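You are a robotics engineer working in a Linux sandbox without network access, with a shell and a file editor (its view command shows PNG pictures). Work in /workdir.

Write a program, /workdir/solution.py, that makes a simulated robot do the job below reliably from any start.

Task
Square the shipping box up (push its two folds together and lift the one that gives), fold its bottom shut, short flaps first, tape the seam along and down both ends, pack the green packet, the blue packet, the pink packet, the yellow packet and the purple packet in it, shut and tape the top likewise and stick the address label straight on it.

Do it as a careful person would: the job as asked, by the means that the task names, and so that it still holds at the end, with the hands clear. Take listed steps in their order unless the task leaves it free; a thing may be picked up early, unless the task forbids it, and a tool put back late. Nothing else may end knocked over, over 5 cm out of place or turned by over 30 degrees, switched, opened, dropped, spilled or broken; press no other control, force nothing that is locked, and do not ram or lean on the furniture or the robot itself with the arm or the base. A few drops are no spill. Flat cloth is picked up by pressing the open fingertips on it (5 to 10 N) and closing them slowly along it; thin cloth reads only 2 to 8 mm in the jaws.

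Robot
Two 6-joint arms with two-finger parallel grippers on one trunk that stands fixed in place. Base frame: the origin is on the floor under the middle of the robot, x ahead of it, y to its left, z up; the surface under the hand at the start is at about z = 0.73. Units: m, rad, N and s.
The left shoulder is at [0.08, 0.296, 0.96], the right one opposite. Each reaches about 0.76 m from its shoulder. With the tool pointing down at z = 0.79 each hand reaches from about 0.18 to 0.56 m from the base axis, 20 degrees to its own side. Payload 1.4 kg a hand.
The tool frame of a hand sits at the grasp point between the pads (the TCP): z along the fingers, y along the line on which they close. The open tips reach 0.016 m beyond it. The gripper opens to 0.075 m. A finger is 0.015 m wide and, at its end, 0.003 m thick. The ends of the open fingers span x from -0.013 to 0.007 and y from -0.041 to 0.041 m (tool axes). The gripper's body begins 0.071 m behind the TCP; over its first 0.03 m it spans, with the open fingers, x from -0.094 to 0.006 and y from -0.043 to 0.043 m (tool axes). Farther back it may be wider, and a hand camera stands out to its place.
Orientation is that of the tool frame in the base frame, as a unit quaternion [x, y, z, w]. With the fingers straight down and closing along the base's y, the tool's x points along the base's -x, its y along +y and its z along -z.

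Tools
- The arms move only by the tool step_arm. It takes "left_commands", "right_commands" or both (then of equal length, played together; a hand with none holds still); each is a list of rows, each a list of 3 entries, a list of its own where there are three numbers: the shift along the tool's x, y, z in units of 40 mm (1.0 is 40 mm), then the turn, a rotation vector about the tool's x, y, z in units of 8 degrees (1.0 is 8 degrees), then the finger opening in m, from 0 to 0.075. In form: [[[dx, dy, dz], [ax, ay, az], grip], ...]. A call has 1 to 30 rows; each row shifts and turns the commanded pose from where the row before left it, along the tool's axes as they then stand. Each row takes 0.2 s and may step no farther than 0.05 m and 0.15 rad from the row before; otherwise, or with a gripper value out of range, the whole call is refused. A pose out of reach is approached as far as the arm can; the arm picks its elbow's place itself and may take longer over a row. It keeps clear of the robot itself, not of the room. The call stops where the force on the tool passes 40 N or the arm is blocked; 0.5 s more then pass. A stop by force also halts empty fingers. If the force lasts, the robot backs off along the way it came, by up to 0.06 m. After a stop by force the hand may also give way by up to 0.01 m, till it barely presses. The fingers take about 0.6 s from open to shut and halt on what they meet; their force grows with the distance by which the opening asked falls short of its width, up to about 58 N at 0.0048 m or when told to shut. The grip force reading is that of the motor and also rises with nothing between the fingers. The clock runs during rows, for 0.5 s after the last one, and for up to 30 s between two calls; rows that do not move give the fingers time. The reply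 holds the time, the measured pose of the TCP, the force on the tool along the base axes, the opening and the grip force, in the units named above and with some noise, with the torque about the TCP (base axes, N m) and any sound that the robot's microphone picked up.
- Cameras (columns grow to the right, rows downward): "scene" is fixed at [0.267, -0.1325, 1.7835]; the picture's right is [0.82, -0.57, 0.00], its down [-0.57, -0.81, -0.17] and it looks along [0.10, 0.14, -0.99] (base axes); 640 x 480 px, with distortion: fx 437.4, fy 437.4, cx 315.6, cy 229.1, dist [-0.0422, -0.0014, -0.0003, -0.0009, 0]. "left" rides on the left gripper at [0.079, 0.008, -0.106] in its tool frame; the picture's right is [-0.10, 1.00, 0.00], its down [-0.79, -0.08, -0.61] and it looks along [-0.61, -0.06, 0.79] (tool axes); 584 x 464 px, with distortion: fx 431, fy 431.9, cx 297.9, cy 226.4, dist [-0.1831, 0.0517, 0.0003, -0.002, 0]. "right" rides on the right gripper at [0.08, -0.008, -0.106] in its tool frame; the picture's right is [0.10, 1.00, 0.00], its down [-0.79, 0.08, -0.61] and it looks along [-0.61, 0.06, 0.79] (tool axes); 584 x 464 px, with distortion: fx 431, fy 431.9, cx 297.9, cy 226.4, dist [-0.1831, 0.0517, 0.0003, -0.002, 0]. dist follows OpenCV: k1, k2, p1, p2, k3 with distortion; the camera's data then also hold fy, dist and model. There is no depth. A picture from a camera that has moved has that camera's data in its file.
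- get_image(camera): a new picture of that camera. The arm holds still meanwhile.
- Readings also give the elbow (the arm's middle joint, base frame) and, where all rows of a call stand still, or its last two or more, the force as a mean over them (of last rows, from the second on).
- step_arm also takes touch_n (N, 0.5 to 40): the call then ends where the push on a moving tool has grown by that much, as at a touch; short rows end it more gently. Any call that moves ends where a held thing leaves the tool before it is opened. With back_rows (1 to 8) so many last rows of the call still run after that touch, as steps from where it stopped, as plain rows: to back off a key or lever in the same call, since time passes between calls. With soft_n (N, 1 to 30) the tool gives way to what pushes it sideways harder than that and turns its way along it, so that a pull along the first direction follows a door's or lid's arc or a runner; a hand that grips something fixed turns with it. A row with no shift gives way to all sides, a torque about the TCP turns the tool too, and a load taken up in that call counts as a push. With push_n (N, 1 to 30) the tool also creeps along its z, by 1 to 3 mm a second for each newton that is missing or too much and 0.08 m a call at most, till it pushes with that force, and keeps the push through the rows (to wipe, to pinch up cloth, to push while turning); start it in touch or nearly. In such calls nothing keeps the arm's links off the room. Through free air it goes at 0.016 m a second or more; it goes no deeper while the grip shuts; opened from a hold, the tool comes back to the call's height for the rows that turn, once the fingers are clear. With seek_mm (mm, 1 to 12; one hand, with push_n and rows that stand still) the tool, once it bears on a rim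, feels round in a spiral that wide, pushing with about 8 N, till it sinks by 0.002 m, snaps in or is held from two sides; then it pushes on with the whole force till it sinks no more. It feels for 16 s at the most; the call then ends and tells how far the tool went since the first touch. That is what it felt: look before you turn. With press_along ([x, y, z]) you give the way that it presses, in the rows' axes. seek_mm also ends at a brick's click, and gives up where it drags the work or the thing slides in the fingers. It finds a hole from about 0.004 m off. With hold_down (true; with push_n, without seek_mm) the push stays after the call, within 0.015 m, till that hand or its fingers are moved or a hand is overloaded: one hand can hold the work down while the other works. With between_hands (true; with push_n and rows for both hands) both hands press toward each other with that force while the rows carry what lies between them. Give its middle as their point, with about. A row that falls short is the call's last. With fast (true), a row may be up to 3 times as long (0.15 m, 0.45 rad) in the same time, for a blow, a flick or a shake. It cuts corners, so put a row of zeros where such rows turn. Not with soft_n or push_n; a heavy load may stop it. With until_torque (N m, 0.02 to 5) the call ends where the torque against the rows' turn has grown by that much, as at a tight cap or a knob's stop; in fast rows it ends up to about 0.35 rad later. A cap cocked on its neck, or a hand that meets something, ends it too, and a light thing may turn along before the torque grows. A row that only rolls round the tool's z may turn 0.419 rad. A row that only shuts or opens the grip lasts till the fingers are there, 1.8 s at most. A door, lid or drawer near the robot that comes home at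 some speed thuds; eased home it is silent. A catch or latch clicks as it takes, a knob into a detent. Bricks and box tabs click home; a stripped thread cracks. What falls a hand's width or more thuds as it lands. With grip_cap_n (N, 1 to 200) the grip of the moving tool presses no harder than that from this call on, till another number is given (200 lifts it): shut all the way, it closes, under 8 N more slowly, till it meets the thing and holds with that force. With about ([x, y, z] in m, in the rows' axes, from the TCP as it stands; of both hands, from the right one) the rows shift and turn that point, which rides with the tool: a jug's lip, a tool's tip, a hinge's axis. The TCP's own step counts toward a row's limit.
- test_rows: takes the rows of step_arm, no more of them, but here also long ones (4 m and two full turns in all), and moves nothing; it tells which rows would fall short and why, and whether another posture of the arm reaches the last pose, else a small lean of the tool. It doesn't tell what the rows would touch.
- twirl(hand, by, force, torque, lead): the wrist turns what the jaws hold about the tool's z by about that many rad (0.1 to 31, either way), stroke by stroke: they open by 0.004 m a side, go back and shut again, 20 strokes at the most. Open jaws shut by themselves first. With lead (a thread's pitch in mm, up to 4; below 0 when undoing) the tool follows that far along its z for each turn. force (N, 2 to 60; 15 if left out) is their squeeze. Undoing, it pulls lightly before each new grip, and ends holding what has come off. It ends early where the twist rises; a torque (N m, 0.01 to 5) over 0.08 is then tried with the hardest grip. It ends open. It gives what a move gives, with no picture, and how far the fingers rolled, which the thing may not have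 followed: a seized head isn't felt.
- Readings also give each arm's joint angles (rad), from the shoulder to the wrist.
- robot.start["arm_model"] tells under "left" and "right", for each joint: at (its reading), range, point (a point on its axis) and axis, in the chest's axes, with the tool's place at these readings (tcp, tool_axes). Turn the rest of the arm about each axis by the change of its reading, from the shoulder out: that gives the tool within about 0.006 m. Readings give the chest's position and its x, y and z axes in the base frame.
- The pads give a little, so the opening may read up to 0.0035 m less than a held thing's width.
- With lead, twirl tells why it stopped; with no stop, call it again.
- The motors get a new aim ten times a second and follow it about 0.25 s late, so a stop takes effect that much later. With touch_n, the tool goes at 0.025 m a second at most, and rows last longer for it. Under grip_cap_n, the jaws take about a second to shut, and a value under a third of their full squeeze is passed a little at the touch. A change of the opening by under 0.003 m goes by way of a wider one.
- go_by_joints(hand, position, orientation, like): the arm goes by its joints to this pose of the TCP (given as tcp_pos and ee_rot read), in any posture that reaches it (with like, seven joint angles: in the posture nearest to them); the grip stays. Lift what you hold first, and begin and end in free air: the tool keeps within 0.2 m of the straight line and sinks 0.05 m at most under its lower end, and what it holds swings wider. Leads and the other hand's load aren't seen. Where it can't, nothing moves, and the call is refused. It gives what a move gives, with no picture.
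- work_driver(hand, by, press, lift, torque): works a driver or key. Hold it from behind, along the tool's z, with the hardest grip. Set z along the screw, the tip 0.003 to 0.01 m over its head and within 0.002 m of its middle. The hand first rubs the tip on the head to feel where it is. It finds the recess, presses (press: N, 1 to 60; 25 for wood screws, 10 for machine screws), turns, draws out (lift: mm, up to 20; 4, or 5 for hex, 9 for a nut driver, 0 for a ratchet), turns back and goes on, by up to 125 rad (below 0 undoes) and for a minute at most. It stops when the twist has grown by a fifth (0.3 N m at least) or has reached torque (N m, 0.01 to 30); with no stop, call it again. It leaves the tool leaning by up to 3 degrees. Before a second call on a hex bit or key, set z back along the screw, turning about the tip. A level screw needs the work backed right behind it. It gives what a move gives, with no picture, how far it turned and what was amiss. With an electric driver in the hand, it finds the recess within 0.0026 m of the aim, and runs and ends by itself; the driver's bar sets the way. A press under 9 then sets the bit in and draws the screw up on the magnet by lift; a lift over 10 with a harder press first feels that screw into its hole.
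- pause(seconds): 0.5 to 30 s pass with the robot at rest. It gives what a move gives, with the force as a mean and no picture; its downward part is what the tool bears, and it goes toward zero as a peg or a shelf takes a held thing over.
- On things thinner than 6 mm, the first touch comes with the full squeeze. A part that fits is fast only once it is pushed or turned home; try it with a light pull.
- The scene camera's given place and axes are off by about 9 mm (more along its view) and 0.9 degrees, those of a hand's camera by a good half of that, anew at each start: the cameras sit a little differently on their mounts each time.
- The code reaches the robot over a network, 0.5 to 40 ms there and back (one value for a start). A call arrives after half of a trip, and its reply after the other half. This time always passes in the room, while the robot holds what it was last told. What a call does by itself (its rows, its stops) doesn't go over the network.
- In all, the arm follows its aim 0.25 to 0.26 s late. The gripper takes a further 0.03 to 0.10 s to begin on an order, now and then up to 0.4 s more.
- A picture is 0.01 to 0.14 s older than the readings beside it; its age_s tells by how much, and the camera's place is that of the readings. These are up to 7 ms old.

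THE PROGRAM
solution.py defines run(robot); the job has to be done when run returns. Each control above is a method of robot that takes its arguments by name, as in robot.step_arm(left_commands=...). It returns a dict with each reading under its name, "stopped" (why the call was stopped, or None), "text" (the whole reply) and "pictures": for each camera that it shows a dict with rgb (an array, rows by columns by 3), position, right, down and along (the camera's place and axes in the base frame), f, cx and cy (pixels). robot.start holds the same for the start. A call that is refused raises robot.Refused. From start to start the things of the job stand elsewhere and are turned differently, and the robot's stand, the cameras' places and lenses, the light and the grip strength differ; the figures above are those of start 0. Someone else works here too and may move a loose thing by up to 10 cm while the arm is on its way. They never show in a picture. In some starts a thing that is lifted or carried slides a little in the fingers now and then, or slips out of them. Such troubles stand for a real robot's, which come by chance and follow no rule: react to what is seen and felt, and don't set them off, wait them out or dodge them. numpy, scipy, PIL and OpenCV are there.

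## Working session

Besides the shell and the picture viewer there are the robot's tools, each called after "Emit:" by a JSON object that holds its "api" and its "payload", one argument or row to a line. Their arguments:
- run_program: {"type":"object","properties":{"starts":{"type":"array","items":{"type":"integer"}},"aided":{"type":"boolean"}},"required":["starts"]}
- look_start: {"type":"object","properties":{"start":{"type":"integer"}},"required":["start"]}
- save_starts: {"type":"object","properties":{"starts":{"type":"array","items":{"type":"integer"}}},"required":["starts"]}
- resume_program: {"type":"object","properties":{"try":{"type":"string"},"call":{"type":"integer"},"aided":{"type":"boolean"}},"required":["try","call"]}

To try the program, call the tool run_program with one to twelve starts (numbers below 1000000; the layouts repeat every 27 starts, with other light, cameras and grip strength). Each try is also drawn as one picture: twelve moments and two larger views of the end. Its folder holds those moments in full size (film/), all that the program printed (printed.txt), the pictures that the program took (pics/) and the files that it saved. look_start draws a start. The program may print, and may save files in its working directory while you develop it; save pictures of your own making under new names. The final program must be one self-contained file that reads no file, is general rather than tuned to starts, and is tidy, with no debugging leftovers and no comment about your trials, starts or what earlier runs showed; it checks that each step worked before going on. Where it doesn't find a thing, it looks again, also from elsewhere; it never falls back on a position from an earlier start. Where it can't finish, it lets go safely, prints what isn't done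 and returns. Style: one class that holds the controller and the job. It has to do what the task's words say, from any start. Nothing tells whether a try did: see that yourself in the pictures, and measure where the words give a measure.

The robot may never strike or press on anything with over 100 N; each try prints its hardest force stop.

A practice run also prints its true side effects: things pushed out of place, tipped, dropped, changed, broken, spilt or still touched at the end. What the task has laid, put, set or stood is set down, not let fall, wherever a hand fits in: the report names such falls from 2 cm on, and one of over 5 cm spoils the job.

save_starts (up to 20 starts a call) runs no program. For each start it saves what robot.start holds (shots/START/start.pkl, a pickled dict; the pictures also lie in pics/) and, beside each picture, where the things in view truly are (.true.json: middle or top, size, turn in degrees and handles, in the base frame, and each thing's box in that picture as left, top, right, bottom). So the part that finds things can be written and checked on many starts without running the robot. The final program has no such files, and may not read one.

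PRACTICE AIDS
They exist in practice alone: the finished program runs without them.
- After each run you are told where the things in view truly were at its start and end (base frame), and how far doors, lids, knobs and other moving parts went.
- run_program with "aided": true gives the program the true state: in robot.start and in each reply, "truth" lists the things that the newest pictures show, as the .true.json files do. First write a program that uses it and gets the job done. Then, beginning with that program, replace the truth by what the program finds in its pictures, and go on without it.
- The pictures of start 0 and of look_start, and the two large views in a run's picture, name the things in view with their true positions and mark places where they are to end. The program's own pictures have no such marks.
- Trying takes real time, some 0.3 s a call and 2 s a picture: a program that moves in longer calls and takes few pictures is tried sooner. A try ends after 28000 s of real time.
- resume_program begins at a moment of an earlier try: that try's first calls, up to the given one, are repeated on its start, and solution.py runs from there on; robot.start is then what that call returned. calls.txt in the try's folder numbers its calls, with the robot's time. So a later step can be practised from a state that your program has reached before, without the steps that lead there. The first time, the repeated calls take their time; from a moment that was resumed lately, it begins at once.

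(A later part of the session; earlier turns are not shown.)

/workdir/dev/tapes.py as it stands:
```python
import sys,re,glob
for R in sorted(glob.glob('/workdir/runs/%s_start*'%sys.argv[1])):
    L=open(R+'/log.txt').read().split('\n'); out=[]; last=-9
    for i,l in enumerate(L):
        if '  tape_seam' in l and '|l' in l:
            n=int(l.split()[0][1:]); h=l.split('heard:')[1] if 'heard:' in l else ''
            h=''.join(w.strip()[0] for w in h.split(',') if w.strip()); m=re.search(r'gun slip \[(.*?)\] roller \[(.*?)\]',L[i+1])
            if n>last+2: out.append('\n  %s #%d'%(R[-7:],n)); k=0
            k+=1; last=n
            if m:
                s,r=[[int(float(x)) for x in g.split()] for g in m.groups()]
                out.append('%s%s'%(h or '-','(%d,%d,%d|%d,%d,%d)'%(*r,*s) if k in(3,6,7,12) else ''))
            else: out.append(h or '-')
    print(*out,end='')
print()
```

```bash
cd /workdir; cat src/70_pack* src/75_label* src/80_job*
```

```text
    # ---------------------------------------------------------------- packing

    def plan_pick(self, name, hand, pose, tries=100):
        """The best grasp across a packet's width, as upright as may be."""
        (centre, rot), (_, width, height) = pose, PACKETS[name]

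        def route(spin, lean, off, side):
            tool = rot @ about(Z, spin + off) @ leaning(lean, side)
            point = centre + Z * (height / 2 - BITE) + tool[:, 2] * [0.008, 0.008, 0]
            return [touch(point + Z * up, tool, width + 0.022) for up in (0.045, 0.0)]

        scenes = [self.blocks(but=[name])] * 2
        return max((self.choose(hand, partial(route, spin), [-35, -18, -12], [52, 18, 12], scenes, first=[0, 0, 0],
                                tries=tries, cost=np.array([0.003, 0.005, 0.01])) for spin in (0, 180)),
                   key=lambda choice: choice.score)

    def plan_place(self, name, hand):
        """A way down into the box till the packet's lowest edge is on its slot, or as little above it as may be, and on to any shove."""
        (middle, frame), (_, width, height), (*slot, turned) = self.seam(), PACKETS[name], SLOTS[name]

        def route(spin, lean, side, yaw, across, hover, first_lean, first_side, last_side, *entry):
            lying = frame @ about(Z, turned + yaw)
            tool, first, last = (rot @ about(X, s) @ about(Y, -a) @ leaning(0, 0, spin)
                                 for rot, a, s in ((lying, lean, side), (lying, first_lean, first_side), (frame, lean, last_side)))
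            edge = -Y * np.sign(side) * width / 2
            point = edge + about(X, side) @ (Z * (height - BITE) - edge) + X * 0.008 * np.sin(np.radians(lean))
            down, over = self.inside(*np.add(slot, [0, across, hover])) + lying @ point, middle + frame @ [*entry, FLAP + 0.05]
            twist = turn_of(first.T @ tool)
            return [touch(over + (down - over) * share, first @ turn(twist * min(1.0, 1.5 * share)), width + 0.008)
                    for share in (0, 0.25, 0.5, 0.78, 1)] + [touch(self.inside(0, *step[:2]), last, step[2]) for step in SHOVES.get(name, ())]

        most = np.array([45, 28, 8, 0.004, 0.012, 45, 40, 12, 0.06, 0.04])
        return max((self.choose(hand, partial(route, spin), -most * (np.arange(10) != 4), most, first=0 * most, tries=800,
                                cost=np.array([0.001, 0.003, 0.005, 10, 5, 0.0005, 0.0005, 0.004, 0.3, 0.3])) for spin in (0, 180)),
                   key=lambda choice: choice.score)

    def drag(self, name, worth):
        """Press on a thing, on its roll if it is the gun, and draw it to where its pose is worth most."""
        (centre, rot), scene = self.things[name], self.blocks(but=[name])
        (middle, _, half), press = (SOLIDS[name][1], 9.0) if name == "gun" else (SOLIDS[name][0], 3.5)
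        outline = self.edge_points(placed(SOLIDS[name], centre, rot), 0.02)[0] * [1, 1, 0] + Z * (TABLE + 0.02)

        def free(shift):
            gaps = [self.gaps(outline + shift * share, scene).min() for share in np.linspace(0, 1, 7)]
            return min(gaps) > min(0.012, gaps[0] - 0.001) and centre[0] + shift[0] > self.edge + 0.05

        def route(shift, u, v, spin, yaw, lean, last_lean):
            point, draw = centre + rot @ (middle + [u, v, half[2]]), unit(shift) * 5 * (name == "gun") - Z * press
            return [touch(point + shift * share + Z * up, about(Z, yaw) @ about(Y, 180 - lean - (last_lean - lean) * share) @ about(Z, spin),
                          0.0, push) for share, up, push in ((0, 0.025, 0 * Z), (0, 0.003, 0 * Z), (0, 0.001, -press * Z), (0.5, 0.001, draw),
                                                             (1, 0.001, draw), (1, 0.001, 0 * Z), (1, 0.025, 0 * Z))]

        shifts = [about(Z, yaw) @ X * length for length in (0.04, 0.08, 0.12, 0.17) for yaw in range(0, 360, 20)]
        shifts = [shift for shift in shifts if shift[0] < 0.05 and free(shift)]
        worths = [min(worth((centre + shift, rot)), 1.0) - np.linalg.norm(shift) for shift in shifts]
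        plans = []
        for k in np.argsort(worths)[::-1][:12]:
            for hand in self.free_hands():
                ahead = heading(centre - ARM_ROOT * [1, SIDE[hand], 1])
                plan = self.choose(hand, partial(route, shifts[k]), [-0.6 * half[0], -0.4 * half[1], -180, ahead - 60, 0, 0],
                                   [0.6 * half[0], 0.4 * half[1], 180, ahead + 60, 65, 65], tries=250, cost=np.array([4, 8, 0, 0, 0, 0]))
                plans.append((min(plan.score, 0.6), worths[k], hand, plan, shifts[k]))
            if max(plan[0] for plan in plans) >= 0.6:
                break
        score, _, hand, plan, shift = max(plans, key=lambda plan: plan[:2], default=(0,) * 5)
        self.check(score > 0.25, "the %s is out of reach" % NAMES[name])
        self.approach(name, **{hand: plan})
        self.move(0.025, **{hand: plan.route[1:3]})
        self.move(0.06, **{hand: plan.route[3:]})
        self.things[name] = (centre + shift, rot)
        self.take_stock(name)

    def grasp(self, name, hand, pick):
        """Grasp a packet and lift it."""
        self.approach(name, **{hand: pick})
        self.move(0.06, **{hand: pick.route[1]})
        self.fingers(3, dict(grip_cap_n=22), **{hand: 0.0})
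        self.check(abs(self.state[hand + "_finger_gap"] - PACKETS[name][1]) < 0.008, "the fingers have missed the " + NAMES[name])
        (centre, rot), (tcp, tool) = self.things[name], self.pose(hand)
        corners = np.array([(u, v, w) for u in (-1, 0, 1) for v in (-1, 1) for w in (-1, 1)]) * PACKETS[name] / 2 @ rot.T + centre
        self.holding[hand], self.way_back = name, pick.route
        self.cargo[hand] = np.c_[(corners - tcp) @ tool, np.zeros((len(corners), 2))]
        self.move(0.08, **{hand: pick.route[0]._replace(opening=0.0)})

    def set_down(self, hand, route):
        """Set a packet down along a route, and open the fingers. The loosened jaws let it turn flat as it lands."""
        self.travel(hand, self.posture(hand, *route[0][:2]))
        way_in = [way._replace(opening=0.0) for way in route]
        self.move(0.12, **{hand: way_in[:-1]})
        self.check(self.state[hand + "_finger_gap"] > 0.015, "a packet has slipped out of the fingers")
        self.move(0.04, 1, dict(grip_cap_n=4), **{hand: way_in[-1]})
        self.let_go(hand)
        self.move(0.1, 2, dict(grip_cap_n=200), **{hand: route[-1]})

    def in_box(self, name):
        return np.all(np.abs((self.things[name][0] - self.box.centre) @ self.box.rot)[:2] < (LENGTH / 2, WIDTH / 2))

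    def pack_room(self):
        """How well the box stands for packing: across the robot's front, where both hands reach down into it."""
        off = np.abs([self.box.centre[0] - 0.355, self.box.centre[1] - 0.09, heading(self.seam()[1][:, 0]) - 79]) / [0.03, 0.06, 8]
        return 1.5 - 0.5 * off.max()

    def fetch(self, name):
        """Carry a packet from the table into its slot, with whichever hand does it best."""
        places = {hand: self.plan_place(name, hand) for hand in HANDS}
        wanted = np.clip(max(place.score for place in places.values()) - 0.05, 0.05, 0.35)
        places = {hand: place for hand, place in places.items() if place.score > wanted}
        self.check(places, "there is no way into the box for the " + NAMES[name])
        for drags in range(5):
            picks = {hand: self.plan_pick(name, hand, self.things[name]) for hand in places}
            hand = max(picks, key=lambda hand: min(picks[hand].score, places[hand].score + 0.2))
            if picks[hand].score > 0.5 or drags == 4:
                break
            self.drag(name, lambda pose: max(self.plan_pick(name, hand, pose, tries=24).score for hand in places))
        self.park(OTHER[hand])
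        self.grasp(name, hand, picks[hand])
        way_in, shove, (along, across, height, turned) = places[hand].route[:5], places[hand].route[5:], SLOTS[name]
        self.set_down(hand, way_in)
        across = np.sign(across) * ((WIDTH - PACKETS[name][1]) / 2 - 0.002) if shove else across
        self.things[name] = self.inside(along, across, height + PACKETS[name][2] / 2), self.seam()[1] @ about(Z, turned)
        if shove:
            self.move(0.08, 2, **{hand: [way_in[3], shove[0]]})
            self.move(0.05, 2, **{hand: shove[1:-1]})
        self.move(0.14, **{hand: (shove[-1:] or way_in[3:4]) + way_in[2::-1]})
        self.park(hand)

    def pack(self, name):
        """See a packet into the box. The flaps may hide it there; then it counts as packed if it isn't anywhere else."""
        self.take_stock()
        if not self.packed and not self.in_box(name):
            self.bring_box([0.32, 0.05, 68], [0.4, 0.2, 90], (0.35, 0.09, 80), self.pack_room, self.plan_short)
        if name in self.lost and not self.in_box(name):
            self.take_stock(name)
        if not self.in_box(name):
            self.fetch(name)
        self.lost.add(name)
        self.follow(name, [self.look("scene")], 0.0)
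        self.lost.discard(name)
        self.check(self.in_box(name), "the %s isn't in the box" % NAMES[name])
        centre, rot = self.things.pop(name)
        self.packed[name] = (self.box.rot.T @ (centre - self.box.centre), self.box.rot.T @ rot)

    # ---------------------------------------------------------------- the label

    @staticmethod
    def nip(point, frame, pitch, opening):
        """The jaws one above the other, pitched down along the frame's x, with the lower fingertip on a point."""
        tool = frame @ about(Y, 90 + pitch) @ about(Z, -90)
        return touch(point + tool[:, 1] * np.sign(tool[2, 1]) * opening / 2, tool, opening)

    def take_label(self):
        """Pinch the end that overhangs the feeder and peel the label off."""
        centre, rot = self.things["label"]

        def route(pitch):
            return [self.nip(centre + rot @ [along - LABEL[0] / 2, 0, height], rot, pitch, opening) for along, height, opening in (
                (-0.025, -0.018, 0.045), (PINCH - 0.002, -0.02, 0.045), (PINCH - 0.001, -0.004, 0.02), (PINCH - 0.001, -0.002, 0.0),
                (PINCH + 0.02, 0.07, 0.0), (PINCH + 0.02, 0.13, 0.0))]

        choice = self.choose("right", route, [38], [72], [self.blocks(but=["label"])] * 6, first=[40], tries=40, cost=0.01)
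        self.approach("label", right=choice)
        self.move(0.035, 3, right=choice.route[1:4])
        self.move(0.05, right=choice.route[4:])
        self.travel("right", PARK, speed=0.15)
        self.check(not self.locate("label", [self.look("scene")], self.things["label"], 0.01).sure, "the label is still on its feeder")
        self.fixed += placed(SOLIDS["label"][:1], *self.things.pop("label"))
        self.holding["right"] = "label"

    def stick_label(self):
        """Lay the label on a long flap, free end first, press it down, let go and pat it all over."""
        (middle, frame), free = self.seam(), LABEL[0] - PINCH

        def laying(spot, pitch):
            return [self.nip(spot + frame @ (X * (LABEL[0] / 2 - back) - about(Y, angle) @ X * free + Z * up), frame, pitch, opening)
                    for angle, back, up, opening in ((55, 0, 0.04, 0), (55, 0, 0, 0), (40, 0, 0, 0), (25, 0, 0, 0), (8, 0, 0, 0),
                                                     (8, 0, 0, 0.016), (8, 0.035, 0, 0.016), (8, 0.05, 0.05, 0.016))]

        def patting(spot, *angles):
            return [touch(spot + frame @ [along, 0, up], frame @ leaning(*angles), 0.04)
                    for along in (0.03, 0.0, -0.025, -0.045, 0.045) for up in (0.025, 0.001)]

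        plans = []
        for side in (1, -1):
            spot = middle + frame @ Y * side * 0.041
            lay = self.choose("right", partial(laying, spot), [36], [52], first=[40], tries=12, cost=0.02)
            pat = self.choose("left", partial(patting, spot), [-30, -45, -15], [30, 10, 15], first=[-10, -10, 0], cost=0.003,
                              others=[self.body("right", lay.path[5], 0.016)] * 2 + [None] * 8, tries=100)
            plans.append((min(lay.score, pat.score, 0.7) + 0.05 * side, spot, lay, pat))
        _, spot, lay, pat = max(plans, key=lambda plan: plan[0])
        self.approach("box", right=lay)
        self.move(0.04, right=lay.route[1:5])
        self.travel("left", pat.path[0], 0.04)
        for k, (over, on) in enumerate(zip(pat.route[::2], pat.route[1::2])):
            self.move(0.1, left=over)
            self.move(0.04, 1, left=[on, self.bear_down("left", on, 6)])
            if k == 0:
                self.let_go("right")
                self.things["label"] = spot, frame
                self.move(0.05, 3, right=lay.route[5])
                self.move(0.05, right=lay.route[6:])
                self.park("right")
            self.move(0.06, left=[on, over])

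    def label_box(self):
        """Stick the label on the box's top, and see that it lies there straight."""
        self.take_stock()
        if "label" in self.things and not self.in_box("label"):
            self.take_label()
        if self.holding["right"]:
            self.stick_label()
        self.take_stock("label")
        self.check(self.in_box("label") and abs(self.things["label"][1][:, 0] @ self.box.rot[:, 1]) < 0.15, "the label isn't straight on the box")
        del self.things["label"]

    # ---------------------------------------------------------------- the job

    def recover(self, keep_hold=False):
        """Take the strain off the arms, draw them back and clear them. The right hand may keep its hold on the flaps."""
        if not keep_hold or self.hold_down and np.linalg.norm(self.pose("right")[0] - self.hold_down.place) > 0.03:
            self.hold_down = None
        for hand, name in self.holding.items():
            if name in self.things and self.state[hand + "_finger_gap"] < 0.01:
                self.things[name] = np.r_[self.tips(hand)[:2], HEIGHTS[name]], self.things[name][1]
                self.lost.add(name)
                self.let_go(hand)
        with suppress(Setback):
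            self.send({hand: [(self.joints(hand), 0.0 if self.holding[hand] else np.clip(self.state[hand + "_finger_gap"] + 0.008, 0.02, OPEN),
                               np.zeros(6))] * 5 for hand in self.free_hands()}, grip_cap_n=200)
        for hand in self.free_hands():
            if np.abs(self.goal[hand] - PARK).max() > 0.1:
                with suppress(Setback):
                    self.back_off(hand)
        if self.springy and not self.hold_down:
            self.box, self.springy = self.with_flaps(LONG, SPRUNG), False
        self.clear_hands()

    def clear_hands(self):
        """Put down what the hands hold, and park them."""
        for hand in sorted(HANDS, key=lambda hand: self.holding[hand] is not None):
            if self.holding[hand] == "gun":
                self.lay_gun(*self.things["gun"])
            elif self.holding[hand] in PACKETS:
                self.set_down(hand, self.way_back)
            self.park(hand)

    def attempt(self, title, step):
        """Carry out a step; after a setback, recover and try it again. Returns whether it worked."""
        for count in range(TRIES):
            try:
                if count:
                    self.recover(keep_hold=count != 4)
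                step()
                return True
            except Exception as trouble:
                print("%s: %s" % (title, trouble))
        with suppress(Exception):
            self.recover()
        return False

    def work(self):
        steps = [("finding the things", self.get_bearings), ("squaring the box", self.stand_on_top),
                 ("sealing the bottom", self.seal), ("laying the tape gun down", self.clear_hands), ("turning the box over", self.turn_over),
                 *(("packing the " + NAMES[name], partial(self.pack, name)) for name in PACKETS),
                 ("sealing the top", self.seal), ("laying the tape gun down", self.clear_hands), ("sticking the label", self.label_box)]
        while steps and self.attempt(*steps[0]):
            del steps[0]
        if self.gun_home and not self.attempt("putting the gun back", self.return_gun):
            steps.append(("putting the gun back", None))
        self.attempt("clearing the hands", self.park)
        print("Not done: " + ", ".join(title for title, _ in steps) if steps else "The box is packed, taped and labelled.")


def run(robot):
    BoxPacker(robot).work()
```

```bash
cd /workdir; cat src/45_square* src/50_turn*; cat dev/harness.py; cat dev/x2.py; cat dev/recs.py
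```

```text
    # ---------------------------------------------------------------- squaring

    @staticmethod
    def fold_frame(box):
        """The point on the table under the lying box's left fold, and axes that run ahead, to the left and up."""
        frame = about(Z, heading(box.rot[:, 0]) - 90)
        return np.r_[box.centre[:2], TABLE] + frame @ Y * (LENGTH + WIDTH * np.cos(np.radians(box.skew))) / 2, frame

    def on_folds(self, box, skew, tilt, force=0.0, out=0.0, lifts=(0.0045, 0.0045), down=0.0):
        """Waypoints for shut fingertips that push the two folds together, with the box so skewed and its front wall so tilted.

        As it opens, the box is drawn toward the middle, where the right arm can follow it.
        """
        origin, frame = self.fold_frame(box)
        left = LENGTH * np.array([0, np.cos(np.radians(tilt)), np.sin(np.radians(tilt))])
        right = WIDTH * np.array([0, -np.cos(np.radians(skew - tilt)), np.sin(np.radians(skew - tilt))])
        drawn = np.clip(origin[1] - 0.3, 0, 0.115) * np.clip((skew - max(30, box.skew)) / 60, 0, 1)
        hinge, apart, opened = origin - frame @ Y * (LENGTH + drawn), unit(left - right), np.clip((skew - 20) / 100, 0, 1.1)
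        return dict(left=touch(hinge + frame @ (left + apart * [1, 1, 0] * out + Z * lifts[0]),
                               frame @ leaning(10, -27 - 13 * opened, 15), 0.0, -frame @ apart * force - Z * down),
                    right=touch(hinge + frame @ (right - apart * out + Z * lifts[1]),
                                frame @ leaning(24 - 4 * opened, 29 + opened, -18), 0.0, frame @ apart * force - Z * down))

    def plan_square(self, box, but=()):
        """How well both arms can follow the folds of a lying box."""
        ways, skew = partial(self.on_folds, box), box.skew * (box.skew > 20)
        steps = [ways(skew, 0, 0, 0.02 if skew else 0.012, (0.03, 0.03)), ways(skew, 0), ways(max(skew, 38), 14), ways(75, 19),
                 ways(135, 33), ways(88, 0.7, 0, 0.035)]
        scenes = [self.blocks(but=["box", *but])] * len(steps)
        return {hand: Choice(*self.rate(hand, [step[hand] for step in steps], scenes), None) for hand in HANDS}

    def lay_out(self):
        """Bring the flat box to where it can be squared, with the gun out of the way."""
        def states(x, y, yaw):
            return self.slid(x, y, yaw + 90 - heading(self.box.rot[:, 0]))

        def room(*values):
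            way = states(*values)
            squared = self.lying_box(*way[-1].centre[:2], values[2], 90)
            return min(self.box_room(way, ["gun"]), self.box_room([squared], ["gun"]),
                       *(choice.score for choice in self.plan_square(way[-1], ["gun"]).values()))

        low, high = np.array([0.31, 0.13, -15]), np.array([0.44, 0.29, 15])
        for lenience in (0.25, 0.35, 0.45):
            here = (*self.box.centre[:2], heading(self.box.rot[:, 0]) - 90)
            values = self.best_of(lambda floor, *values: (room(*values), None, None), low, high, (0.385, 0.2, 0), 200,
                                  cost=0.3 / (high - low)).values
            stay = room(*here) > min(room(*values), 1) - lenience and np.all((low - 0.015 < here) & (here < high + 0.015))
            way = states(*(here if stay else values))
            self.stow_gun(max(self.fold_frame(box)[0][1] for box in way) + 0.08)
            if stay:
                return
            self.slide_flat(way)

    def slide_flat(self, states):
        """Press on the flat box with both hands and draw it over the table."""
        start, end = self.fold_frame(states[0]), self.fold_frame(states[-1])

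        def route(x, y, *angles):
            draw = unit(end[0] - start[0] + (end[1] - start[1]) @ [x, y, 0] + 1e-9) * 2.2 - Z * 3.5
            return [touch(origin + frame @ [x, y, z], frame @ leaning(*angles), 0.0, push) for (origin, frame), z, push in (
                (start, 0.04, 0 * Z), (start, 0.018, 0 * Z), (start, 0.009, -3.5 * Z), (start, 0.009, draw), (end, 0.009, draw),
                (end, 0.009, -2 * Z), (end, 0.04, 0 * Z))]

        scenes, cost = [self.blocks(but=["box"])] * 7, np.array([2, 2, 0, 0, 0])
        choices = dict(left=self.choose("left", route, [-0.09, -0.1, 0, -20, -40], [0.0, -0.03, 40, 30, 40], scenes,
                                        first=[-0.03, -0.04, 15, 0, 0], cost=cost),
                       right=self.choose("right", route, [-0.09, -0.37, 0, -20, -40], [0.0, -0.24, 40, 30, 40], scenes,
                                         first=[-0.03, -0.28, 15, 20, 0], cost=cost))
        self.approach("box", **choices)
        self.box, self.maybe = states[-1], []
        for part, speed in ((slice(1, 2), 0.08), (slice(2, 3), 0.02), (slice(3, None), 0.05)):
            self.move(speed, **{hand: choice.route[part] for hand, choice in choices.items()})
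        self.take_stock()

    def span(self):
        return np.linalg.norm(self.tips("left") - self.tips("right"))

    def pop_open(self, ways, height):
        """Push the flat box's folds together and lift them till the walls give. The right fingertip goes so high on its fold."""
        self.move_both(0.02, [ways(0, 0, 0, 0.012, (0.002, 0.002), 2)])
        level = np.array([self.tips(hand)[2] for hand in HANDS]) - TABLE + [0.0, height]
        lifted = partial(ways, 0, 0, out=0.003, lifts=level + [0.03, 0.026])
        self.move_both(0.02, [ways(0, 0, 0, 0.012, level + 0.001), ways(0, 0, 1, 0.003, level), ways(0, 0, 5, 0.003, level)])
        for speed, force in ((0.04, 7), (0.1, 12)):
            if self.span() > 0.395:
                self.move_both(speed, [lifted(force)])
        before = self.span()
        if before > 0.395:
            self.move_both(0.06, [lifted(27)] * 2 + [ways(27, 11, 22), ways(38, 14, 11)])
            if 0.33 < self.span() < before - 0.008:
                return True
            if self.span() > 0.33:
                self.move_both(0.06, [ways(0, 0, 5, 0.003, level + 0.01), ways(0, 0, 2, 0.003, level + 0.001), ways(0, 0, 0, 0.014, level + 0.003)])
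        self.move_both(0.08, [ways(0, 0, 0, 0.014, (0.04, 0.04))])
        return False

    def open_box(self, height):
        """Open the box far beyond square and hold it there till the creases have set, so that it springs back to square."""
        self.approach("box", **self.plan_square(self.box))
        box, ways = self.box, partial(self.on_folds, self.box)
        self.maybe = [self.lying_box(*np.mean([way.place[:2] for way in ways(skew, 0).values()], 0), heading(box.rot[:, 0]) - 90, skew)
                      for skew in (2, 30, 50, 70, 110, 90)]
        if box.skew > 20:
            self.move_both(0.04, [ways(box.skew, 0, 0, 0.015), ways(box.skew, 0, 3), ways(box.skew + 5, 10, 4)])
        elif not self.pop_open(ways, height):
            return
        self.move_both(0.09, [ways(*step) for step in ((55, 16, 6), (75, 19, 4), (95, 23, 3), (115, 28, 3), (135, 33, 4))
                              if step[0] > box.skew + 10])
        self.state = self.robot.pause(seconds=8)
        self.move_both(0.09, [ways(120, 26, 2), ways(108, 17, 1.5), ways(96, 6, 1), ways(90, 0.7, 0.3), ways(88, 0.7, 0, 0.035),
                              ways(88, 0.7, 0, 0.035, (0.025, 0.025))])
        self.box = self.maybe.pop()

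    def square(self):
        """Square the box up; it ends lying on its front wall."""
        self.take_stock()
        for height in (0.006, 0.0075, 0.0045, 0.006):
            if self.box.skew > 82 or abs(self.box.rot[2, 2]) > 0.5:
                return
            if self.box.skew < 20:
                self.lay_out()
            self.open_box(height)
            self.take_stock()
        self.check(self.box.skew > 82, "the box doesn't stay square")

    # ---------------------------------------------------------------- turning the box

    def rolled(self, pair, x, y, bearing):
        """States of the box as it is lifted, rolled a quarter turn away and set down, with its axis on a new bearing."""
        box, axis = self.box, self.box.rot[:, int(pair == LONG)]
        axis = axis * np.sign(axis[1])
        return [self.set_on_table(box._replace(centre=box.centre + ([x, y, 0] - box.centre) * share,
                                               rot=about(Z, (bearing - heading(axis)) * share) @ about(axis, 90 * share) @ box.rot), lift)
                for share, lift in zip(ROLLING, LIFTS)]

    def plan_roll(self, pair, states):
        """Routes that hold the box between two walls as in a lathe: open fingertips drive it and shut ones are a pivot.

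        Till flaps keep the box square, the driving fingertips have to lie across the creases.
        """
        scenes, raised = [self.blocks(state) for state in states], 0.015 * (pair == LONG and abs(self.box.rot[2, 2]) < 0.5)
        grips = {hand: [(centre + rot @ [0, raised, CARD / 2 + 0.025 * (k in (0, len(states) - 1))], rot)
                        for k, (centre, rot, _) in enumerate(self.panels(state)[self.side_for(hand, pair)] for state in states)]
                 for hand in HANDS}

        def drive(hand, spin, *leans):
            return [touch(point, rot @ about(Z, spin) @ about(Y, 180 + np.interp(share, [0, 1], leans)), OPEN)
                    for (point, rot), share in zip(grips[hand], ROLLING)]

        def pivot(hand, spin, across, down):
            return [touch(point, about(Z, heading(-rot[:, 2]) + across) @ about(Y, 90 + down) @ about(Z, spin), 0.0)
                    for point, rot in grips[hand]]

        plans = []
        for driver in HANDS:
            resting = self.choose(OTHER[driver], partial(pivot, OTHER[driver]), [-110, -35, 0], [110, 35, 40], scenes, tries=200)
            for spin, play in ((90, 30), (-90, 30)) if pair == SHORT else ((0, 60), (-110, 60), (110, 60)):
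                plans.append({OTHER[driver]: resting, driver: self.choose(
                    driver, partial(drive, driver), [spin - play, -42, -42], [spin + play, 42, 42], scenes, tries=150)})
                if plans[-1][driver].score >= min(resting.score, 0.9):
                    break
            if min(choice.score for choice in plans[-1].values()) > 0.9:
                break
        return max(plans, key=lambda plan: min(choice.score for choice in plan.values()))

    def roll_box(self, pair, first):
        """Roll the box a quarter turn, to a place near a first choice."""
        _, values, choices = self.find_spot(lambda *values: self.box_room(self.rolled(pair, *values)),
                                            lambda *values: self.plan_roll(pair, self.rolled(pair, *values)),
                                            [0.31, 0.08, first[2] - 15], [0.45, 0.26, first[2] + 15], first)
        self.carry_box(choices, self.rolled(pair, *values)[-1])

    def carry_box(self, choices, result):
        """Squeeze the box between both hands and take it along their routes."""
        self.approach("box", **choices)
        self.box, self.maybe = result, [self.box]
        routes = {hand: choice.route for hand, choice in choices.items()}
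        pressed = {hand: [way._replace(push=unit(far.place + far.rot[:, 2] * 0.015 - way.place - way.rot[:, 2] * 0.015) * SQUEEZE)
                          for way, far in zip(routes[hand], routes[OTHER[hand]])] for hand in HANDS}
        self.move(0.04, **{hand: [routes[hand][1], pressed[hand][1]] for hand in HANDS})
        self.move(0.08, **{hand: route[2:-1] for hand, route in pressed.items()})
        self.move(0.05, **{hand: route[-2:] for hand, route in routes.items()})
        self.take_stock()

    def stand_on_top(self):
        """Turn the squared box till its bottom is up."""
        self.square()
        if self.box.rot[2, 2] > -0.5:
            self.roll_box(SHORT, (0.38, 0.15, 90))
        self.check(self.box.rot[2, 2] < -0.5, "the box hasn't turned")

    def turn_over(self):
        """Turn the box onto an end wall and on till it stands on its bottom."""
        self.take_stock()
        if self.box.rot[2, 2] < -0.5:
            self.roll_box(LONG, (0.39, 0.16, 107))
        if abs(self.box.rot[2, 2]) < 0.5:
            self.roll_box(LONG, (0.38, 0.11, 115))
        self.check(self.box.rot[2, 2] > 0.5, "the box hasn't turned")

    def plan_steer(self, states):
        """The best route for either hand that pinches an upright long flap and slides the box."""
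        states = [states[0], *states, states[-1]]
        scenes, plans = [self.blocks(state) for state in states], []

        def route(index, spin, along, lean):
            return [touch(centre + rot @ [along, FLAP / 2 - depth, 0], axes(-rot[:, 1], rot[:, 2] * spin) @ about(Y, lean), 0.04)
                    for (centre, rot, _), depth in zip((self.upper_flap(state, index) for state in states), [-0.025] + [0.02] * 5 + [-0.025])]

        for hand in HANDS:
            for index in LONG:
                plans += [(hand, self.choose(hand, partial(route, index, spin), [-0.08, -60], [0.08, 60], scenes, tries=40)) for spin in (1, -1)]
        return dict([max(plans, key=lambda plan: plan[1].score)])

    def steer(self, x, y, swing):
        """Slide the box to a place, swinging it round: by an upright long flap, or else between both hands."""
        if self.flap_angle(LONG) > 20:
            states = self.slid(x, y, swing, ROLLING)
            return self.carry_box(self.plan_roll(LONG, states), states[-1])
        states = self.slid(x, y, swing)
        (hand, choice), = self.plan_steer(states).items()
        if choice.score < 0.5:
            states = self.slid(*states[2].centre[:2], swing / 2)
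            (hand, choice), = self.plan_steer(states).items()
        self.approach("box", **{hand: choice})
        self.box, self.maybe = states[-1], states[:-1:2]
        self.move(0.07, **{hand: choice.route[1]})
        self.fingers(4, **{hand: 0.0})
        self.move(0.1, wait=1, **{hand: [way._replace(opening=0.0) for way in choice.route[2:-1]]})
        self.fingers(3, **{hand: 0.04})
        self.move(0.1, **{hand: choice.route[-1]})
        self.take_stock()

    def bring_box(self, low, high, first, fit, plan):
        """Steer the box to a place and a heading of its seam where it has room and is fit for the work, unless it is so already.

        fit() rates the box's place quickly and plan() finds routes for it. Returns those for the place it ends in.
        """
        def states(x, y, bearing):
            return self.slid(x, y, bearing - heading(self.seam()[1][:, 0]))

        def room(*values):
            way = states(*values)
            with self.supposing(way[-1]):
                suited = fit()
            return min(self.box_room(way), suited)

        def routes(*values):
            with self.supposing(states(*values)[-1]):
                return plan()

        wanted = 0.6
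        for _ in range(4):
            if fit() > wanted:
                choices = plan()
                if min(choice.score for choice in choices.values()) > wanted:
                    return choices
            score, first, _ = self.find_spot(room, routes, low, high, first)
            wanted = min(wanted, score - 0.25)
            self.check(score > 0, "there is no room to work on the box")
            self.steer(*first[:2], first[2] - heading(self.seam()[1][:, 0]))
        raise Setback("the box doesn't get to its place")

# ======================= development harness =======================
import pickle, time, base64, zlib, traceback, copy, sys
np.set_printoptions(precision=3,suppress=True,linewidth=200)
DEV=[]; DRY=False
TN=dict(green='green packet',blue='blue packet',pink='pink packet',yellow='yellow packet',purple='purple packet',label='address label',gun='red tape gun')
WALLS=('left','right','front','back')
def plain(v):
    if isinstance(v,(Box,Way,Choice)): return (type(v).__name__,)+tuple(plain(x) for x in v)
    if isinstance(v,list): return [plain(x) for x in v]
    return copy.deepcopy(v)
def unplain(v):
    if isinstance(v,tuple) and len(v) and isinstance(v[0],str) and v[0] in('Box','Way','Choice'): return globals()[v[0]](*[unplain(x) for x in v[1:]])
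    if isinstance(v,list): return [unplain(x) for x in v]
    return v
def kabsch(A,B):
    a,b=A.mean(0),B.mean(0); U,_,Vt=np.linalg.svd((B-b).T@(A-a)); R=U@np.diag([1,1,np.linalg.det(U@Vt)])@Vt; return R,b-R@a
def fit_truth(T,last=None):
    sk=[t['now'] if k!='back wall' else 180-t['now'] for k,t in T.items() if k.endswith(' wall')]
    sk=np.mean(sk) if sk else last.skew
    fl=np.zeros((2,4)) if last is None else last.flaps.copy()
    for e,en in enumerate(('bottom','top')):
        for i,w in enumerate(WALLS):
            if f'{w} {en} flap' in T: fl[e,i]=T[f'{w} {en} flap']['now']
    P=BoxPacker.panels(Box(np.zeros(3),np.eye(3),sk,fl)); A=[];B=[]
    for i,w in enumerate(WALLS):
        k='shipping box' if w=='front' else w+' wall'
        if k in T: A.append(P[i][0]); B.append(T[k]['centre'])
        for e,en in enumerate(('bottom','top')):
            t=T.get(f'{w} {en} flap')
            if t: c,R,h=P[4+4*e+i]; A+=[c,c-R[:,1]*h[1]]; B+=[t['centre'],t['pivot']]
    R,t=kabsch(np.array(A),np.array(B))
    return Box(t,R,sk,fl)
class Spy:
    def __init__(s,robot,dev): s.r=robot; s.start=robot.start; s.Refused=robot.Refused; s.dev=dev
    def __getattr__(s,name):
        def call(**kw):
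            r=getattr(s.r,name)(**kw); s.dev.heard(name,kw,r); return r
        return call
class Dev(BoxPacker):
    SKIP=('robot','state','records','out','T','cpu','random')
    def __init__(s,robot,saved=None):
        DEV[:]=[s]; s.records=[]; s.out=open('log.txt','w'); s.T={}; s.calls=0; s.K=None; s.tbox=None; s.done=0; s.cpu=time.process_time(); s.summary=[]
        if saved and 'calls' in saved:
            s.robot=Spy(robot,s); s.random=np.random.default_rng(0); s.state=robot.start if 'left_tcp_pos' in robot.start else saved['state']
        else: BoxPacker.__init__(s,Spy(robot,s))
        s.__dict__.update({k:unplain(v) for k,v in (saved or {}).items() if k not in s.SKIP})
        s.resumed=s.done; s.done=0; s.see(robot.start)
    def snapshot(s,skip=()): return {k:plain(v) for k,v in s.__dict__.items() if k not in s.SKIP+skip}
    def see(s,r):
        for t in r.get('truth') or []: s.T[t['name'].replace('shipping box ','')]=dict(t,call=s.calls)
    def say(s,*a): print('#%d'%s.calls,*a,file=s.out,flush=True)
    def heard(s,name,kw,r):
        s.calls+=1; s.see(r)
        s.records.append(dict(n=s.calls,name=name,kw=kw,reply={k:v for k,v in r.items() if k!='pictures'},snap=None if DRY else s.snapshot(('lens','cargo','way_back','summary'))))
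        if 'left_tcp_pos' in r and name!='test_rows':
            s.state=r; o='%.1f'%r['clock']
            if DRY or kw.get('seconds')==0.5: return
            for h in HANDS:
                if h+'_commands' in kw or kw.get('hand')==h:
                    p,R=s.pose(h); g,G=s.target(h)
                    o+=' |%s %s e%s %.1fd F%s g%.1f/%.0f'%(h[0],p.round(3),((p-g)*1000).round(0),np.degrees(np.linalg.norm(turn_of(R@G.T))),s.effort(h).round(0),r[h+'_finger_gap']*1000,r[h+'_finger_force'])
            extra=[l for l in r['text'].split('\n') if not l.startswith(('clock','left_','right_','chest','left joints','right joints','stops so far'))]
            f=sys._getframe(2); names=[]
            while f and len(names)<2:
                if f.f_code.co_name not in('send','move','swing','move_both','fingers','call','wrapped','roll_tape','resync'): names.append(f.f_code.co_name)
                f=f.f_back
            s.say(' ',names[0],o,r['stopped'] or '',' '.join(extra))
            if s.K and 'travel' not in names: s.truths(names[0])
    def look(s,name):
        v=BoxPacker.look(s,name)
        cv2.imwrite('v%04d_%s.png'%(s.calls,name),v['rgb'][:,:,::-1])
        s.records[-1]['view']={k:x for k,x in v.items() if k not in('rgb','clear')}; v['n']=s.calls
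        return v
    def true_box(s):
        T={k:t for k,t in s.T.items() if t['call']==s.calls}
        if sum('flap' in k for k in T)<2: return None
        b=fit_truth(T,s.tbox); s.tbox=b; K,t=s.K
        return b._replace(centre=K.T@(b.centre-t),rot=K.T@b.rot)
    def true_thing(s,name):
        t=s.T.get(TN[name]); K,sh=s.K
        return t and t['call']==s.calls and (K.T@(np.array(t['centre'])-sh),t['yaw']-heading(K[:,0]),t['tilt'])
    def truths(s,where):
        b=s.true_box(); o=''
        if b:
            o='box %s d%s rot%s skew %.0f %s'%(b.centre.round(3),((b.centre-s.box.centre)*1000).round(0),np.degrees(turn_of(b.rot@s.box.rot.T)).round(0),b.skew,' '.join('%.0f'%a for a in b.flaps[s.upper_end()]))
        for h,n in s.holding.items():
            t=n and s.true_thing(n)
            if t and n=='gun':
                c,G=s.gun_pose(); o+=' gun slip %s'%((t[0]-c)@G*1000).round(0)
                if where=='tape_seam': o+=' roller %s'%(s.roller()*1000).round(0)
            elif t: p,R=s.pose(h); o+=' %s in hand %s yaw %.0f tilt %.0f'%(n,((t[0]-p)@R*1000).round(0),t[1],t[2])
        if where in('set_down','shove','fetch','stick_label','take_stock'):
            for n in (*PACKETS,'label'):
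                t=s.true_thing(n)
                if t and b and np.all(np.abs((t[0]-b.centre)@b.rot)[:2]<(0.13,0.1)) and (n=='label' or where!='stick_label'):
                    F=s.seam()[1]; o+=' %s%s %.0f/%.0f'%(n[:2],((t[0]-np.r_[b.centre[:2],FLOOR])@F*1000).round(0),(t[1]-heading(F[:,0])+90)%180-90,t[2])
        if o: s.say('      T',o)
    def mark(s,name):
        d=s.snapshot(); d['state']={k:v for k,v in s.state.items() if k!='pictures'}
        pickle.dump(d,open('ck_%s.pkl'%name,'wb'))
    def attempt(s,title,step):
        if s.done<s.resumed: s.done+=1; return True
        if s.done>=STOP: raise KeyboardInterrupt
        s.mark('%02d'%s.done); s.say('STEP',s.done,title,'t=%.0f cpu=%.0f'%(s.state['clock'],time.process_time()-s.cpu))
        def run():
            try: step()
            except Setback as e:
                s.say('SETBACK',e,' < '.join(f.name for f in traceback.extract_tb(e.__traceback__)[::-1] if f.name not in('wrapped','check','run')))
                if DRY: raise KeyboardInterrupt
                raise
            except Exception:
                s.say('SETBACK CRASH',traceback.format_exc())
                if DRY: raise KeyboardInterrupt
                raise
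        ok=BoxPacker.attempt(s,title,run); s.done+=1
        if not DRY: pickle.dump(s.records,open('rec.pkl','wb'))
        return ok
    def get_bearings(s):
        BoxPacker.get_bearings(s)
        s.say('edge %.3f'%s.edge,'leaflet',(s.fixed[2][0]-s.fixed[2][1]@[0,0,0.17]),'box',s.box.centre,'%.0f'%(heading(s.box.rot[:,0])-90),{k:v[0][:2].round(2).tolist() for k,v in s.things.items()})
        N=[k for k in s.things if TN[k] in s.T]
        if len(N)>3:
            A=np.array([s.things[k][0] for k in N]); B=np.array([s.T[TN[k]]['centre'] for k in N]); A[:,2]=B[:,2]=0
            s.K=kabsch(np.vstack([A,A+Z]),np.vstack([B,B+Z])); s.say('frame yaw %.1f'%heading(s.K[0][:,0]),'errors',(np.linalg.norm(A@s.K[0].T+s.K[1]-B,axis=1)*1000).round(1))
    def locate(s,name,views,expected,reach,searched=None):
        f=BoxPacker.locate(s,name,views,expected,reach,searched)
        if name=='box' or len(views)>1 or reach>0.02 or (not f.sure and f.seen>0.25) or np.linalg.norm(f.pose[0]-expected[0])>0.005:
            e=''
            if s.K and name!='box':
                t=s.true_thing(name)
                if t: e='err %s %.0f'%(((f.pose[0]-t[0])*1000).round(0),(heading(f.pose[1][:,0])-t[1]+45)%90-45)
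            elif s.K:
                b=s.true_box()
                if b: e='err %s rot%s skew %.0f/%.0f'%(((f.pose[0]-b.centre)*1000).round(0),np.degrees(turn_of(f.pose.rot@b.rot.T)).round(0),f.pose.skew,b.skew)
            s.say('    see',name,len(views),reach,'SURE' if f.sure else 'no','merit %.2f seen %.2f'%f[1:3],'off',((f.pose[0]-expected[0])*1000).round(0),e)
        return f
    def take_stock(s,name='box'):
        BoxPacker.take_stock(s,name)
        if s.K: s.truths('take_stock')
    def approach(s,name,**c):
        s.say('APPROACH',sys._getframe(1).f_code.co_name,name,*['%s %.2f %s'%(h,x.score,'' if x.values is None else x.values.round(2)) for h,x in c.items()])
        s.summary.append((sys._getframe(1).f_code.co_name,min(x.score for x in c.values())))
        BoxPacker.approach(s,name,**c)
    def find_spot(s,*a):
        t=time.process_time(); r=BoxPacker.find_spot(s,*a); s.say('SPOT',sys._getframe(1).f_code.co_name,'%.2f'%r[0],r[1],'room %.2f'%a[0](*r[1]),{h:round(float(c.score),2) for h,c in r[2].items()},'%.1fs'%(time.process_time()-t))
        s.summary.append(('spot',r[0])); return r
    def recover(s,keep_hold=False):
        s.say('RECOVER',keep_hold,bool(s.hold_down))
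        try: BoxPacker.recover(s,keep_hold)
        except Exception as e:
            s.say('SETBACK in recover',e if isinstance(e,Setback) else traceback.format_exc()); raise
    def aim_tape(s):
        BoxPacker.aim_tape(s); s.say('VEER',s.veer,'room %.2f'%s.tape_room()); s.summary.append(('tape',s.tape_room()))
    def bend(s,hand,pair):
        r=BoxPacker.bend(s,hand,pair); s.say('    bend',hand,'%.0f'%r); return r
def run(robot):
    saved=pickle.loads(zlib.decompress(base64.b64decode(SAVED))) if SAVED else None
    if saved and 'calls' not in saved: saved=saved.get(tuple(np.round(robot.start['pictures']['scene']['position'],3)))
    d=Dev(robot,saved)
    try: main(d)
    except KeyboardInterrupt: pass
    except Exception: print(traceback.format_exc()[-700:]); d.say(traceback.format_exc())
    finally:
        d.say('END t=%.0f cpu=%.0f'%(d.state['clock'],time.process_time()-d.cpu)); d.mark('end'); pickle.dump(d.records,open('rec.pkl','wb'))
STOP=99
def main(d): d.work()
# pictures of the held gun; forced veer in some starts
def travel(s,hand,*a,**k):
    BoxPacker.travel(s,hand,*a,**k)
    if hand=='left' and s.holding['left']=='gun': s.look('left'); s.say('GUNPIC travel'); s.truths('x')
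Dev.travel=travel
def take_gun(s,c):
    BoxPacker.take_gun(s,c); s.look('left'); s.say('GUNPIC lifted'); s.truths('x')
Dev.take_gun=take_gun
def aim_tape(s):
    BoxPacker.aim_tape(s)
    if int(s.robot.start['pictures']['scene']['position'][0]*1e4)%3==0 and s.upper_end()==0:
        v=s.veer; s.veer=8
        if s.tape_room()<0.6: s.veer=v
    s.say('VEER',s.veer,'room %.2f'%s.tape_room())
Dev.aim_tape=aim_tape
import sys,glob,pickle,os
os.environ['OMP_NUM_THREADS']=os.environ['OPENBLAS_NUM_THREADS']='1'
exec(compile(''.join(open(f).read() for f in sorted(glob.glob('/workdir/src/*.py')))+open('/workdir/dev/harness.py').read(),'sol','exec'))
DRY=True
class Stub:
    Refused=ValueError
    start=pickle.load(open('/workdir/shots/0/start.pkl','rb'))
def records(R): return pickle.load(open(R+'/rec.pkl','rb'))
def at(R,n,rec=None):
    "a Dev as it stood after call n of a run"
    rec=[r for r in rec or records(R) if r['n']<=n]; cwd=os.getcwd(); os.chdir('/tmp'); d=Dev(Stub()); os.chdir(cwd); d.out=sys.stdout
    S=pickle.load(open(R+'/ck_end.pkl','rb')); S.update(rec[-1]['snap'])
    d.__dict__.update({k:unplain(v) for k,v in S.items() if k not in d.SKIP}); d.state=[x for x in rec if 'left_tcp_pos' in x['reply']][-1]['reply']
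    d.cargo={h:np.zeros((0,5)) for h in HANDS}
    if d.holding['left']=='gun': d.hold_gun(*d.gun_hold)
    for r in rec[-3:]: d.calls=r['n']; d.see(r['reply'])
    return d
def view(R,n,d,rec=None):
    r=[r for r in rec or records(R) if r['n']==n][0]; v=dict(r['view']); v['rgb']=np.ascontiguousarray(cv2.imread('%s/v%04d_%s.png'%(R,n,v['name']))[:,:,::-1]); v['clear']=d.clear_of_robot(v); return v
def show_fit(b,name,view,blocks,hiders,s=2,reach=0.005,pad=25):
    pts,dirs=b.edge_points(blocks); i,sd,off,w=b.find_edges(name,view,pts,dirs,stack(blocks),stack(hiders),reach)
    im=(255*(view['rgb']/255)**0.7).astype('u1'); im[view['clear']==0]//=2; im=cv2.resize(im,None,fx=s,fy=s,interpolation=cv2.INTER_CUBIC)
    for p,q,ww in zip(b.project(view,pts[i]),b.project(view,pts[i]+sd*off[:,None]),w):
        cv2.circle(im,tuple(((p+.5)*s).astype(int)),1,(0,0,255),-1); cv2.circle(im,tuple(((q+.5)*s).astype(int)),2,(255,int(255*ww),0),-1)
    P=b.project(view,pts); P=P[(P>-90).all(1)]
    if len(P):
        lo=np.maximum((P.min(0)-pad)*s,0).astype(int); hi=((P.max(0)+pad)*s).astype(int); im=im[lo[1]:hi[1],lo[0]:hi[0]]
    return im[:,:,::-1]
def sheet(ims,h=300,f='/workdir/v/m.png'):
    ims=[cv2.resize(i,None,fx=h/i.shape[0],fy=h/i.shape[0]) for i in ims if i.size]; cv2.imwrite(f,np.hstack(ims))
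```

```bash
cd /workdir; grep -A1 -B1 GUNPIC runs/056_start{5,20,10}/log.txt | cut -c1-200 | grep -v "^--" | grep -E "GUNPIC|gun slip" | sed 's/box \[.*gun slip/slip/' | head -70; python3 dev/tapes.py 056
```

```text
runs/056_start5/log.txt-#66       T slip [-0. -1. -0.]
runs/056_start5/log.txt:#68 GUNPIC lifted
runs/056_start5/log.txt-#68       T slip [-1. -2. -1.]
runs/056_start5/log.txt:#71 GUNPIC travel
runs/056_start5/log.txt-#71       T slip [-1.  1.  1.]
runs/056_start5/log.txt-#144       T slip [ 1. -1. -1.]
runs/056_start5/log.txt:#146 GUNPIC lifted
runs/056_start5/log.txt-#146       T slip [ 1. -1. -1.]
runs/056_start5/log.txt:#150 GUNPIC travel
runs/056_start5/log.txt-#150       T slip [-2. -2. -4.]
runs/056_start5/log.txt:#162 GUNPIC travel
runs/056_start5/log.txt-#162       T slip [ 2. -1. -5.]
runs/056_start5/log.txt-#179       T slip [-2. -1. -1.]
runs/056_start5/log.txt:#181 GUNPIC lifted
runs/056_start5/log.txt-#181       T slip [-2. -1. -1.]
runs/056_start5/log.txt:#185 GUNPIC travel
runs/056_start5/log.txt-#185       T slip [-3. -3.  3.]
runs/056_start5/log.txt:#205 GUNPIC travel
runs/056_start5/log.txt-#205       T  gun slip [ 0. -1.  2.]
runs/056_start5/log.txt-#376       T slip [ 0. -0. -0.]
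runs/056_start5/log.txt:#378 GUNPIC lifted
runs/056_start5/log.txt-#378       T slip [ 0. -0. -0.]
runs/056_start5/log.txt:#382 GUNPIC travel
runs/056_start5/log.txt-#382       T slip [-2. -0. -5.]
runs/056_start5/log.txt:#394 GUNPIC travel
runs/056_start5/log.txt-#394       T slip [  1.  -1. -10.]
runs/056_start5/log.txt-#411       T slip [-1.  1. -1.]
runs/056_start5/log.txt:#413 GUNPIC lifted
runs/056_start5/log.txt-#413       T slip [-1. -1. -1.]
runs/056_start5/log.txt:#417 GUNPIC travel
runs/056_start5/log.txt-#417       T slip [ 3. -2.  6.]
runs/056_start5/log.txt:#437 GUNPIC travel
runs/056_start5/log.txt-#437       T  gun slip [ 5. -0.  6.]
runs/056_start5/log.txt-#483       T  gun slip [ 0. -0. -2.]
runs/056_start5/log.txt:#485 GUNPIC lifted
runs/056_start5/log.txt-#485       T  gun slip [-0.  1. -2.]
runs/056_start5/log.txt:#488 GUNPIC travel
runs/056_start5/log.txt-#488       T slip [-3. -0. -1.]
runs/056_start20/log.txt-#66       T slip [ 0. -2. -0.]
runs/056_start20/log.txt:#68 GUNPIC lifted
runs/056_start20/log.txt-#68       T slip [ 0. -2.  1.]
runs/056_start20/log.txt:#71 GUNPIC travel
runs/056_start20/log.txt-#71       T slip [ 2. -1. -0.]
runs/056_start20/log.txt-#153       T slip [ 4. -2.  1.]
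runs/056_start20/log.txt:#155 GUNPIC lifted
runs/056_start20/log.txt-#155       T slip [ 4. -2.  1.]
runs/056_start20/log.txt:#160 GUNPIC travel
runs/056_start20/log.txt-#160       T slip [-2. -3.  4.]
runs/056_start20/log.txt:#173 GUNPIC travel
runs/056_start20/log.txt-#173       T slip [ 5. -2.  1.]
runs/056_start20/log.txt-#191       T slip [ 4. -2. -0.]
runs/056_start20/log.txt:#193 GUNPIC lifted
runs/056_start20/log.txt-#193       T slip [ 2. -1.  1.]
runs/056_start20/log.txt:#197 GUNPIC travel
runs/056_start20/log.txt-#197       T slip [-1. -4.  3.]
runs/056_start20/log.txt:#210 GUNPIC travel
runs/056_start20/log.txt-#210       T slip [ 5. -1. -3.]
runs/056_start20/log.txt-#228       T slip [ 5. -1.  2.]
runs/056_start20/log.txt:#230 GUNPIC lifted
runs/056_start20/log.txt-#230       T slip [ 5. -1.  2.]
runs/056_start20/log.txt:#234 GUNPIC travel
runs/056_start20/log.txt-#234       T slip [-1. -3. -4.]
runs/056_start20/log.txt:#250 GUNPIC travel
runs/056_start20/log.txt-#250       T  gun slip [ 6. -1. -7.]
runs/056_start20/log.txt-#277       T slip [ 3. -2. -1.]
runs/056_start20/log.txt:#279 GUNPIC lifted
runs/056_start20/log.txt-#279       T slip [ 3. -2. -1.]
runs/056_start20/log.txt:#283 GUNPIC travel
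runs/056_start20/log.txt-#283       T slip [-1. -3.  7.]
runs/056_start20/log.txt:#296 GUNPIC travel

  _start0 #176 - - r(-127,-1,-13|-6,3,2) - r r(-67,-1,7|-7,-1,2) rrrr(72,-1,7|-6,0,2) r r - r r(132,-2,-50|-10,-4,3) s - 
  _start0 #357 - r r(-127,1,-15|-4,4,2) - r r(-72,0,10|-6,-1,1) rrrr(65,3,8|-6,1,1) - r - r r(131,-1,-48|-8,-3,3) srs -
  start10 #150 - - r(-128,1,-17|-4,5,-2) - r -(-68,1,10|-5,0,-3) sr(75,0,9|-6,0,-3) - s - r -(128,1,-47|-9,-4,-1) rs -
  start13 #263 - - rr(-127,-2,-17|-3,3,-1) - r r(-68,1,9|-5,1,-2) rrrr(70,0,9|-2,2,-1) r r - r r(133,-3,-46|-5,-2,2) s -
  start17 #152 - - rr(-127,-1,-15|-4,4,4) - r r(-69,1,9|-5,0,3) rrrr(71,1,9|-5,0,2) r r - r r(132,-1,-51|-8,-4,3) s -
  start20 #161 - r r(-134,-3,-10|-3,-1,4) - r r(-83,1,11|-3,-1,3) 
  start20 #198 - r r(-133,-6,-12|-2,-1,3) - r r(-87,-2,12|-3,-2,3) 
  start20 #235 - - -(-132,-3,-11|0,-1,-4) - - -(-80,-1,13|-2,-1,-5) 
  start20 #284 - r r(-131,-7,-9|0,-1,6) - r r(-84,-3,12|-3,-1,5) 
  start20 #320 - - r(-123,-4,-10|-1,-1,4) - r r(-74,-2,11|-3,-2,3) 
  start20 #357 - r r(-133,-5,-11|-4,-1,6) - r r(-88,-1,10|-5,-2,6)
  start22 #149 - - rr(-125,-2,-19|-3,-1,2) - r r(-66,2,9|-5,-2,1) rrr(69,1,11|-2,0,1) r r - r r(132,1,-50|-5,-4,3) s -
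  _start3 #206 - r r(-130,0,-17|-10,3,5) - r r(-69,4,2|-11,-1,4) rrrr(78,-1,5|-10,0,3) r r - - rr(125,0,-45|-11,-3,5) s - 
  _start3 #443 - r r(-126,-3,-11|-9,3,4) - r r(-68,8,4|-11,0,4) rrrr(75,1,6|-10,0,2) r r - r -(131,-1,-39|-11,-3,5) rs -
  _start5 #151 - - -(-132,-2,-18|-2,1,-5) - - -(-68,-1,12|-2,0,-5) 
  _start5 #186 - r r(-128,0,-17|-3,1,2) - r r(-69,1,10|-4,-1,2) rrrr(66,2,11|-2,0,1) - r - r r(137,0,-53|-5,-4,2) s - 
  _start5 #383 - - -(-133,-2,-14|-1,3,-5) - - -(-70,-1,11|-3,-2,-5) 
  _start5 #418 - r r(-134,-3,-12|3,1,6) - r r(-69,-5,15|1,-1,4) rrr(63,-1,14|2,1,4) r r - r r(132,-4,-41|-1,-4,7) srs -
```

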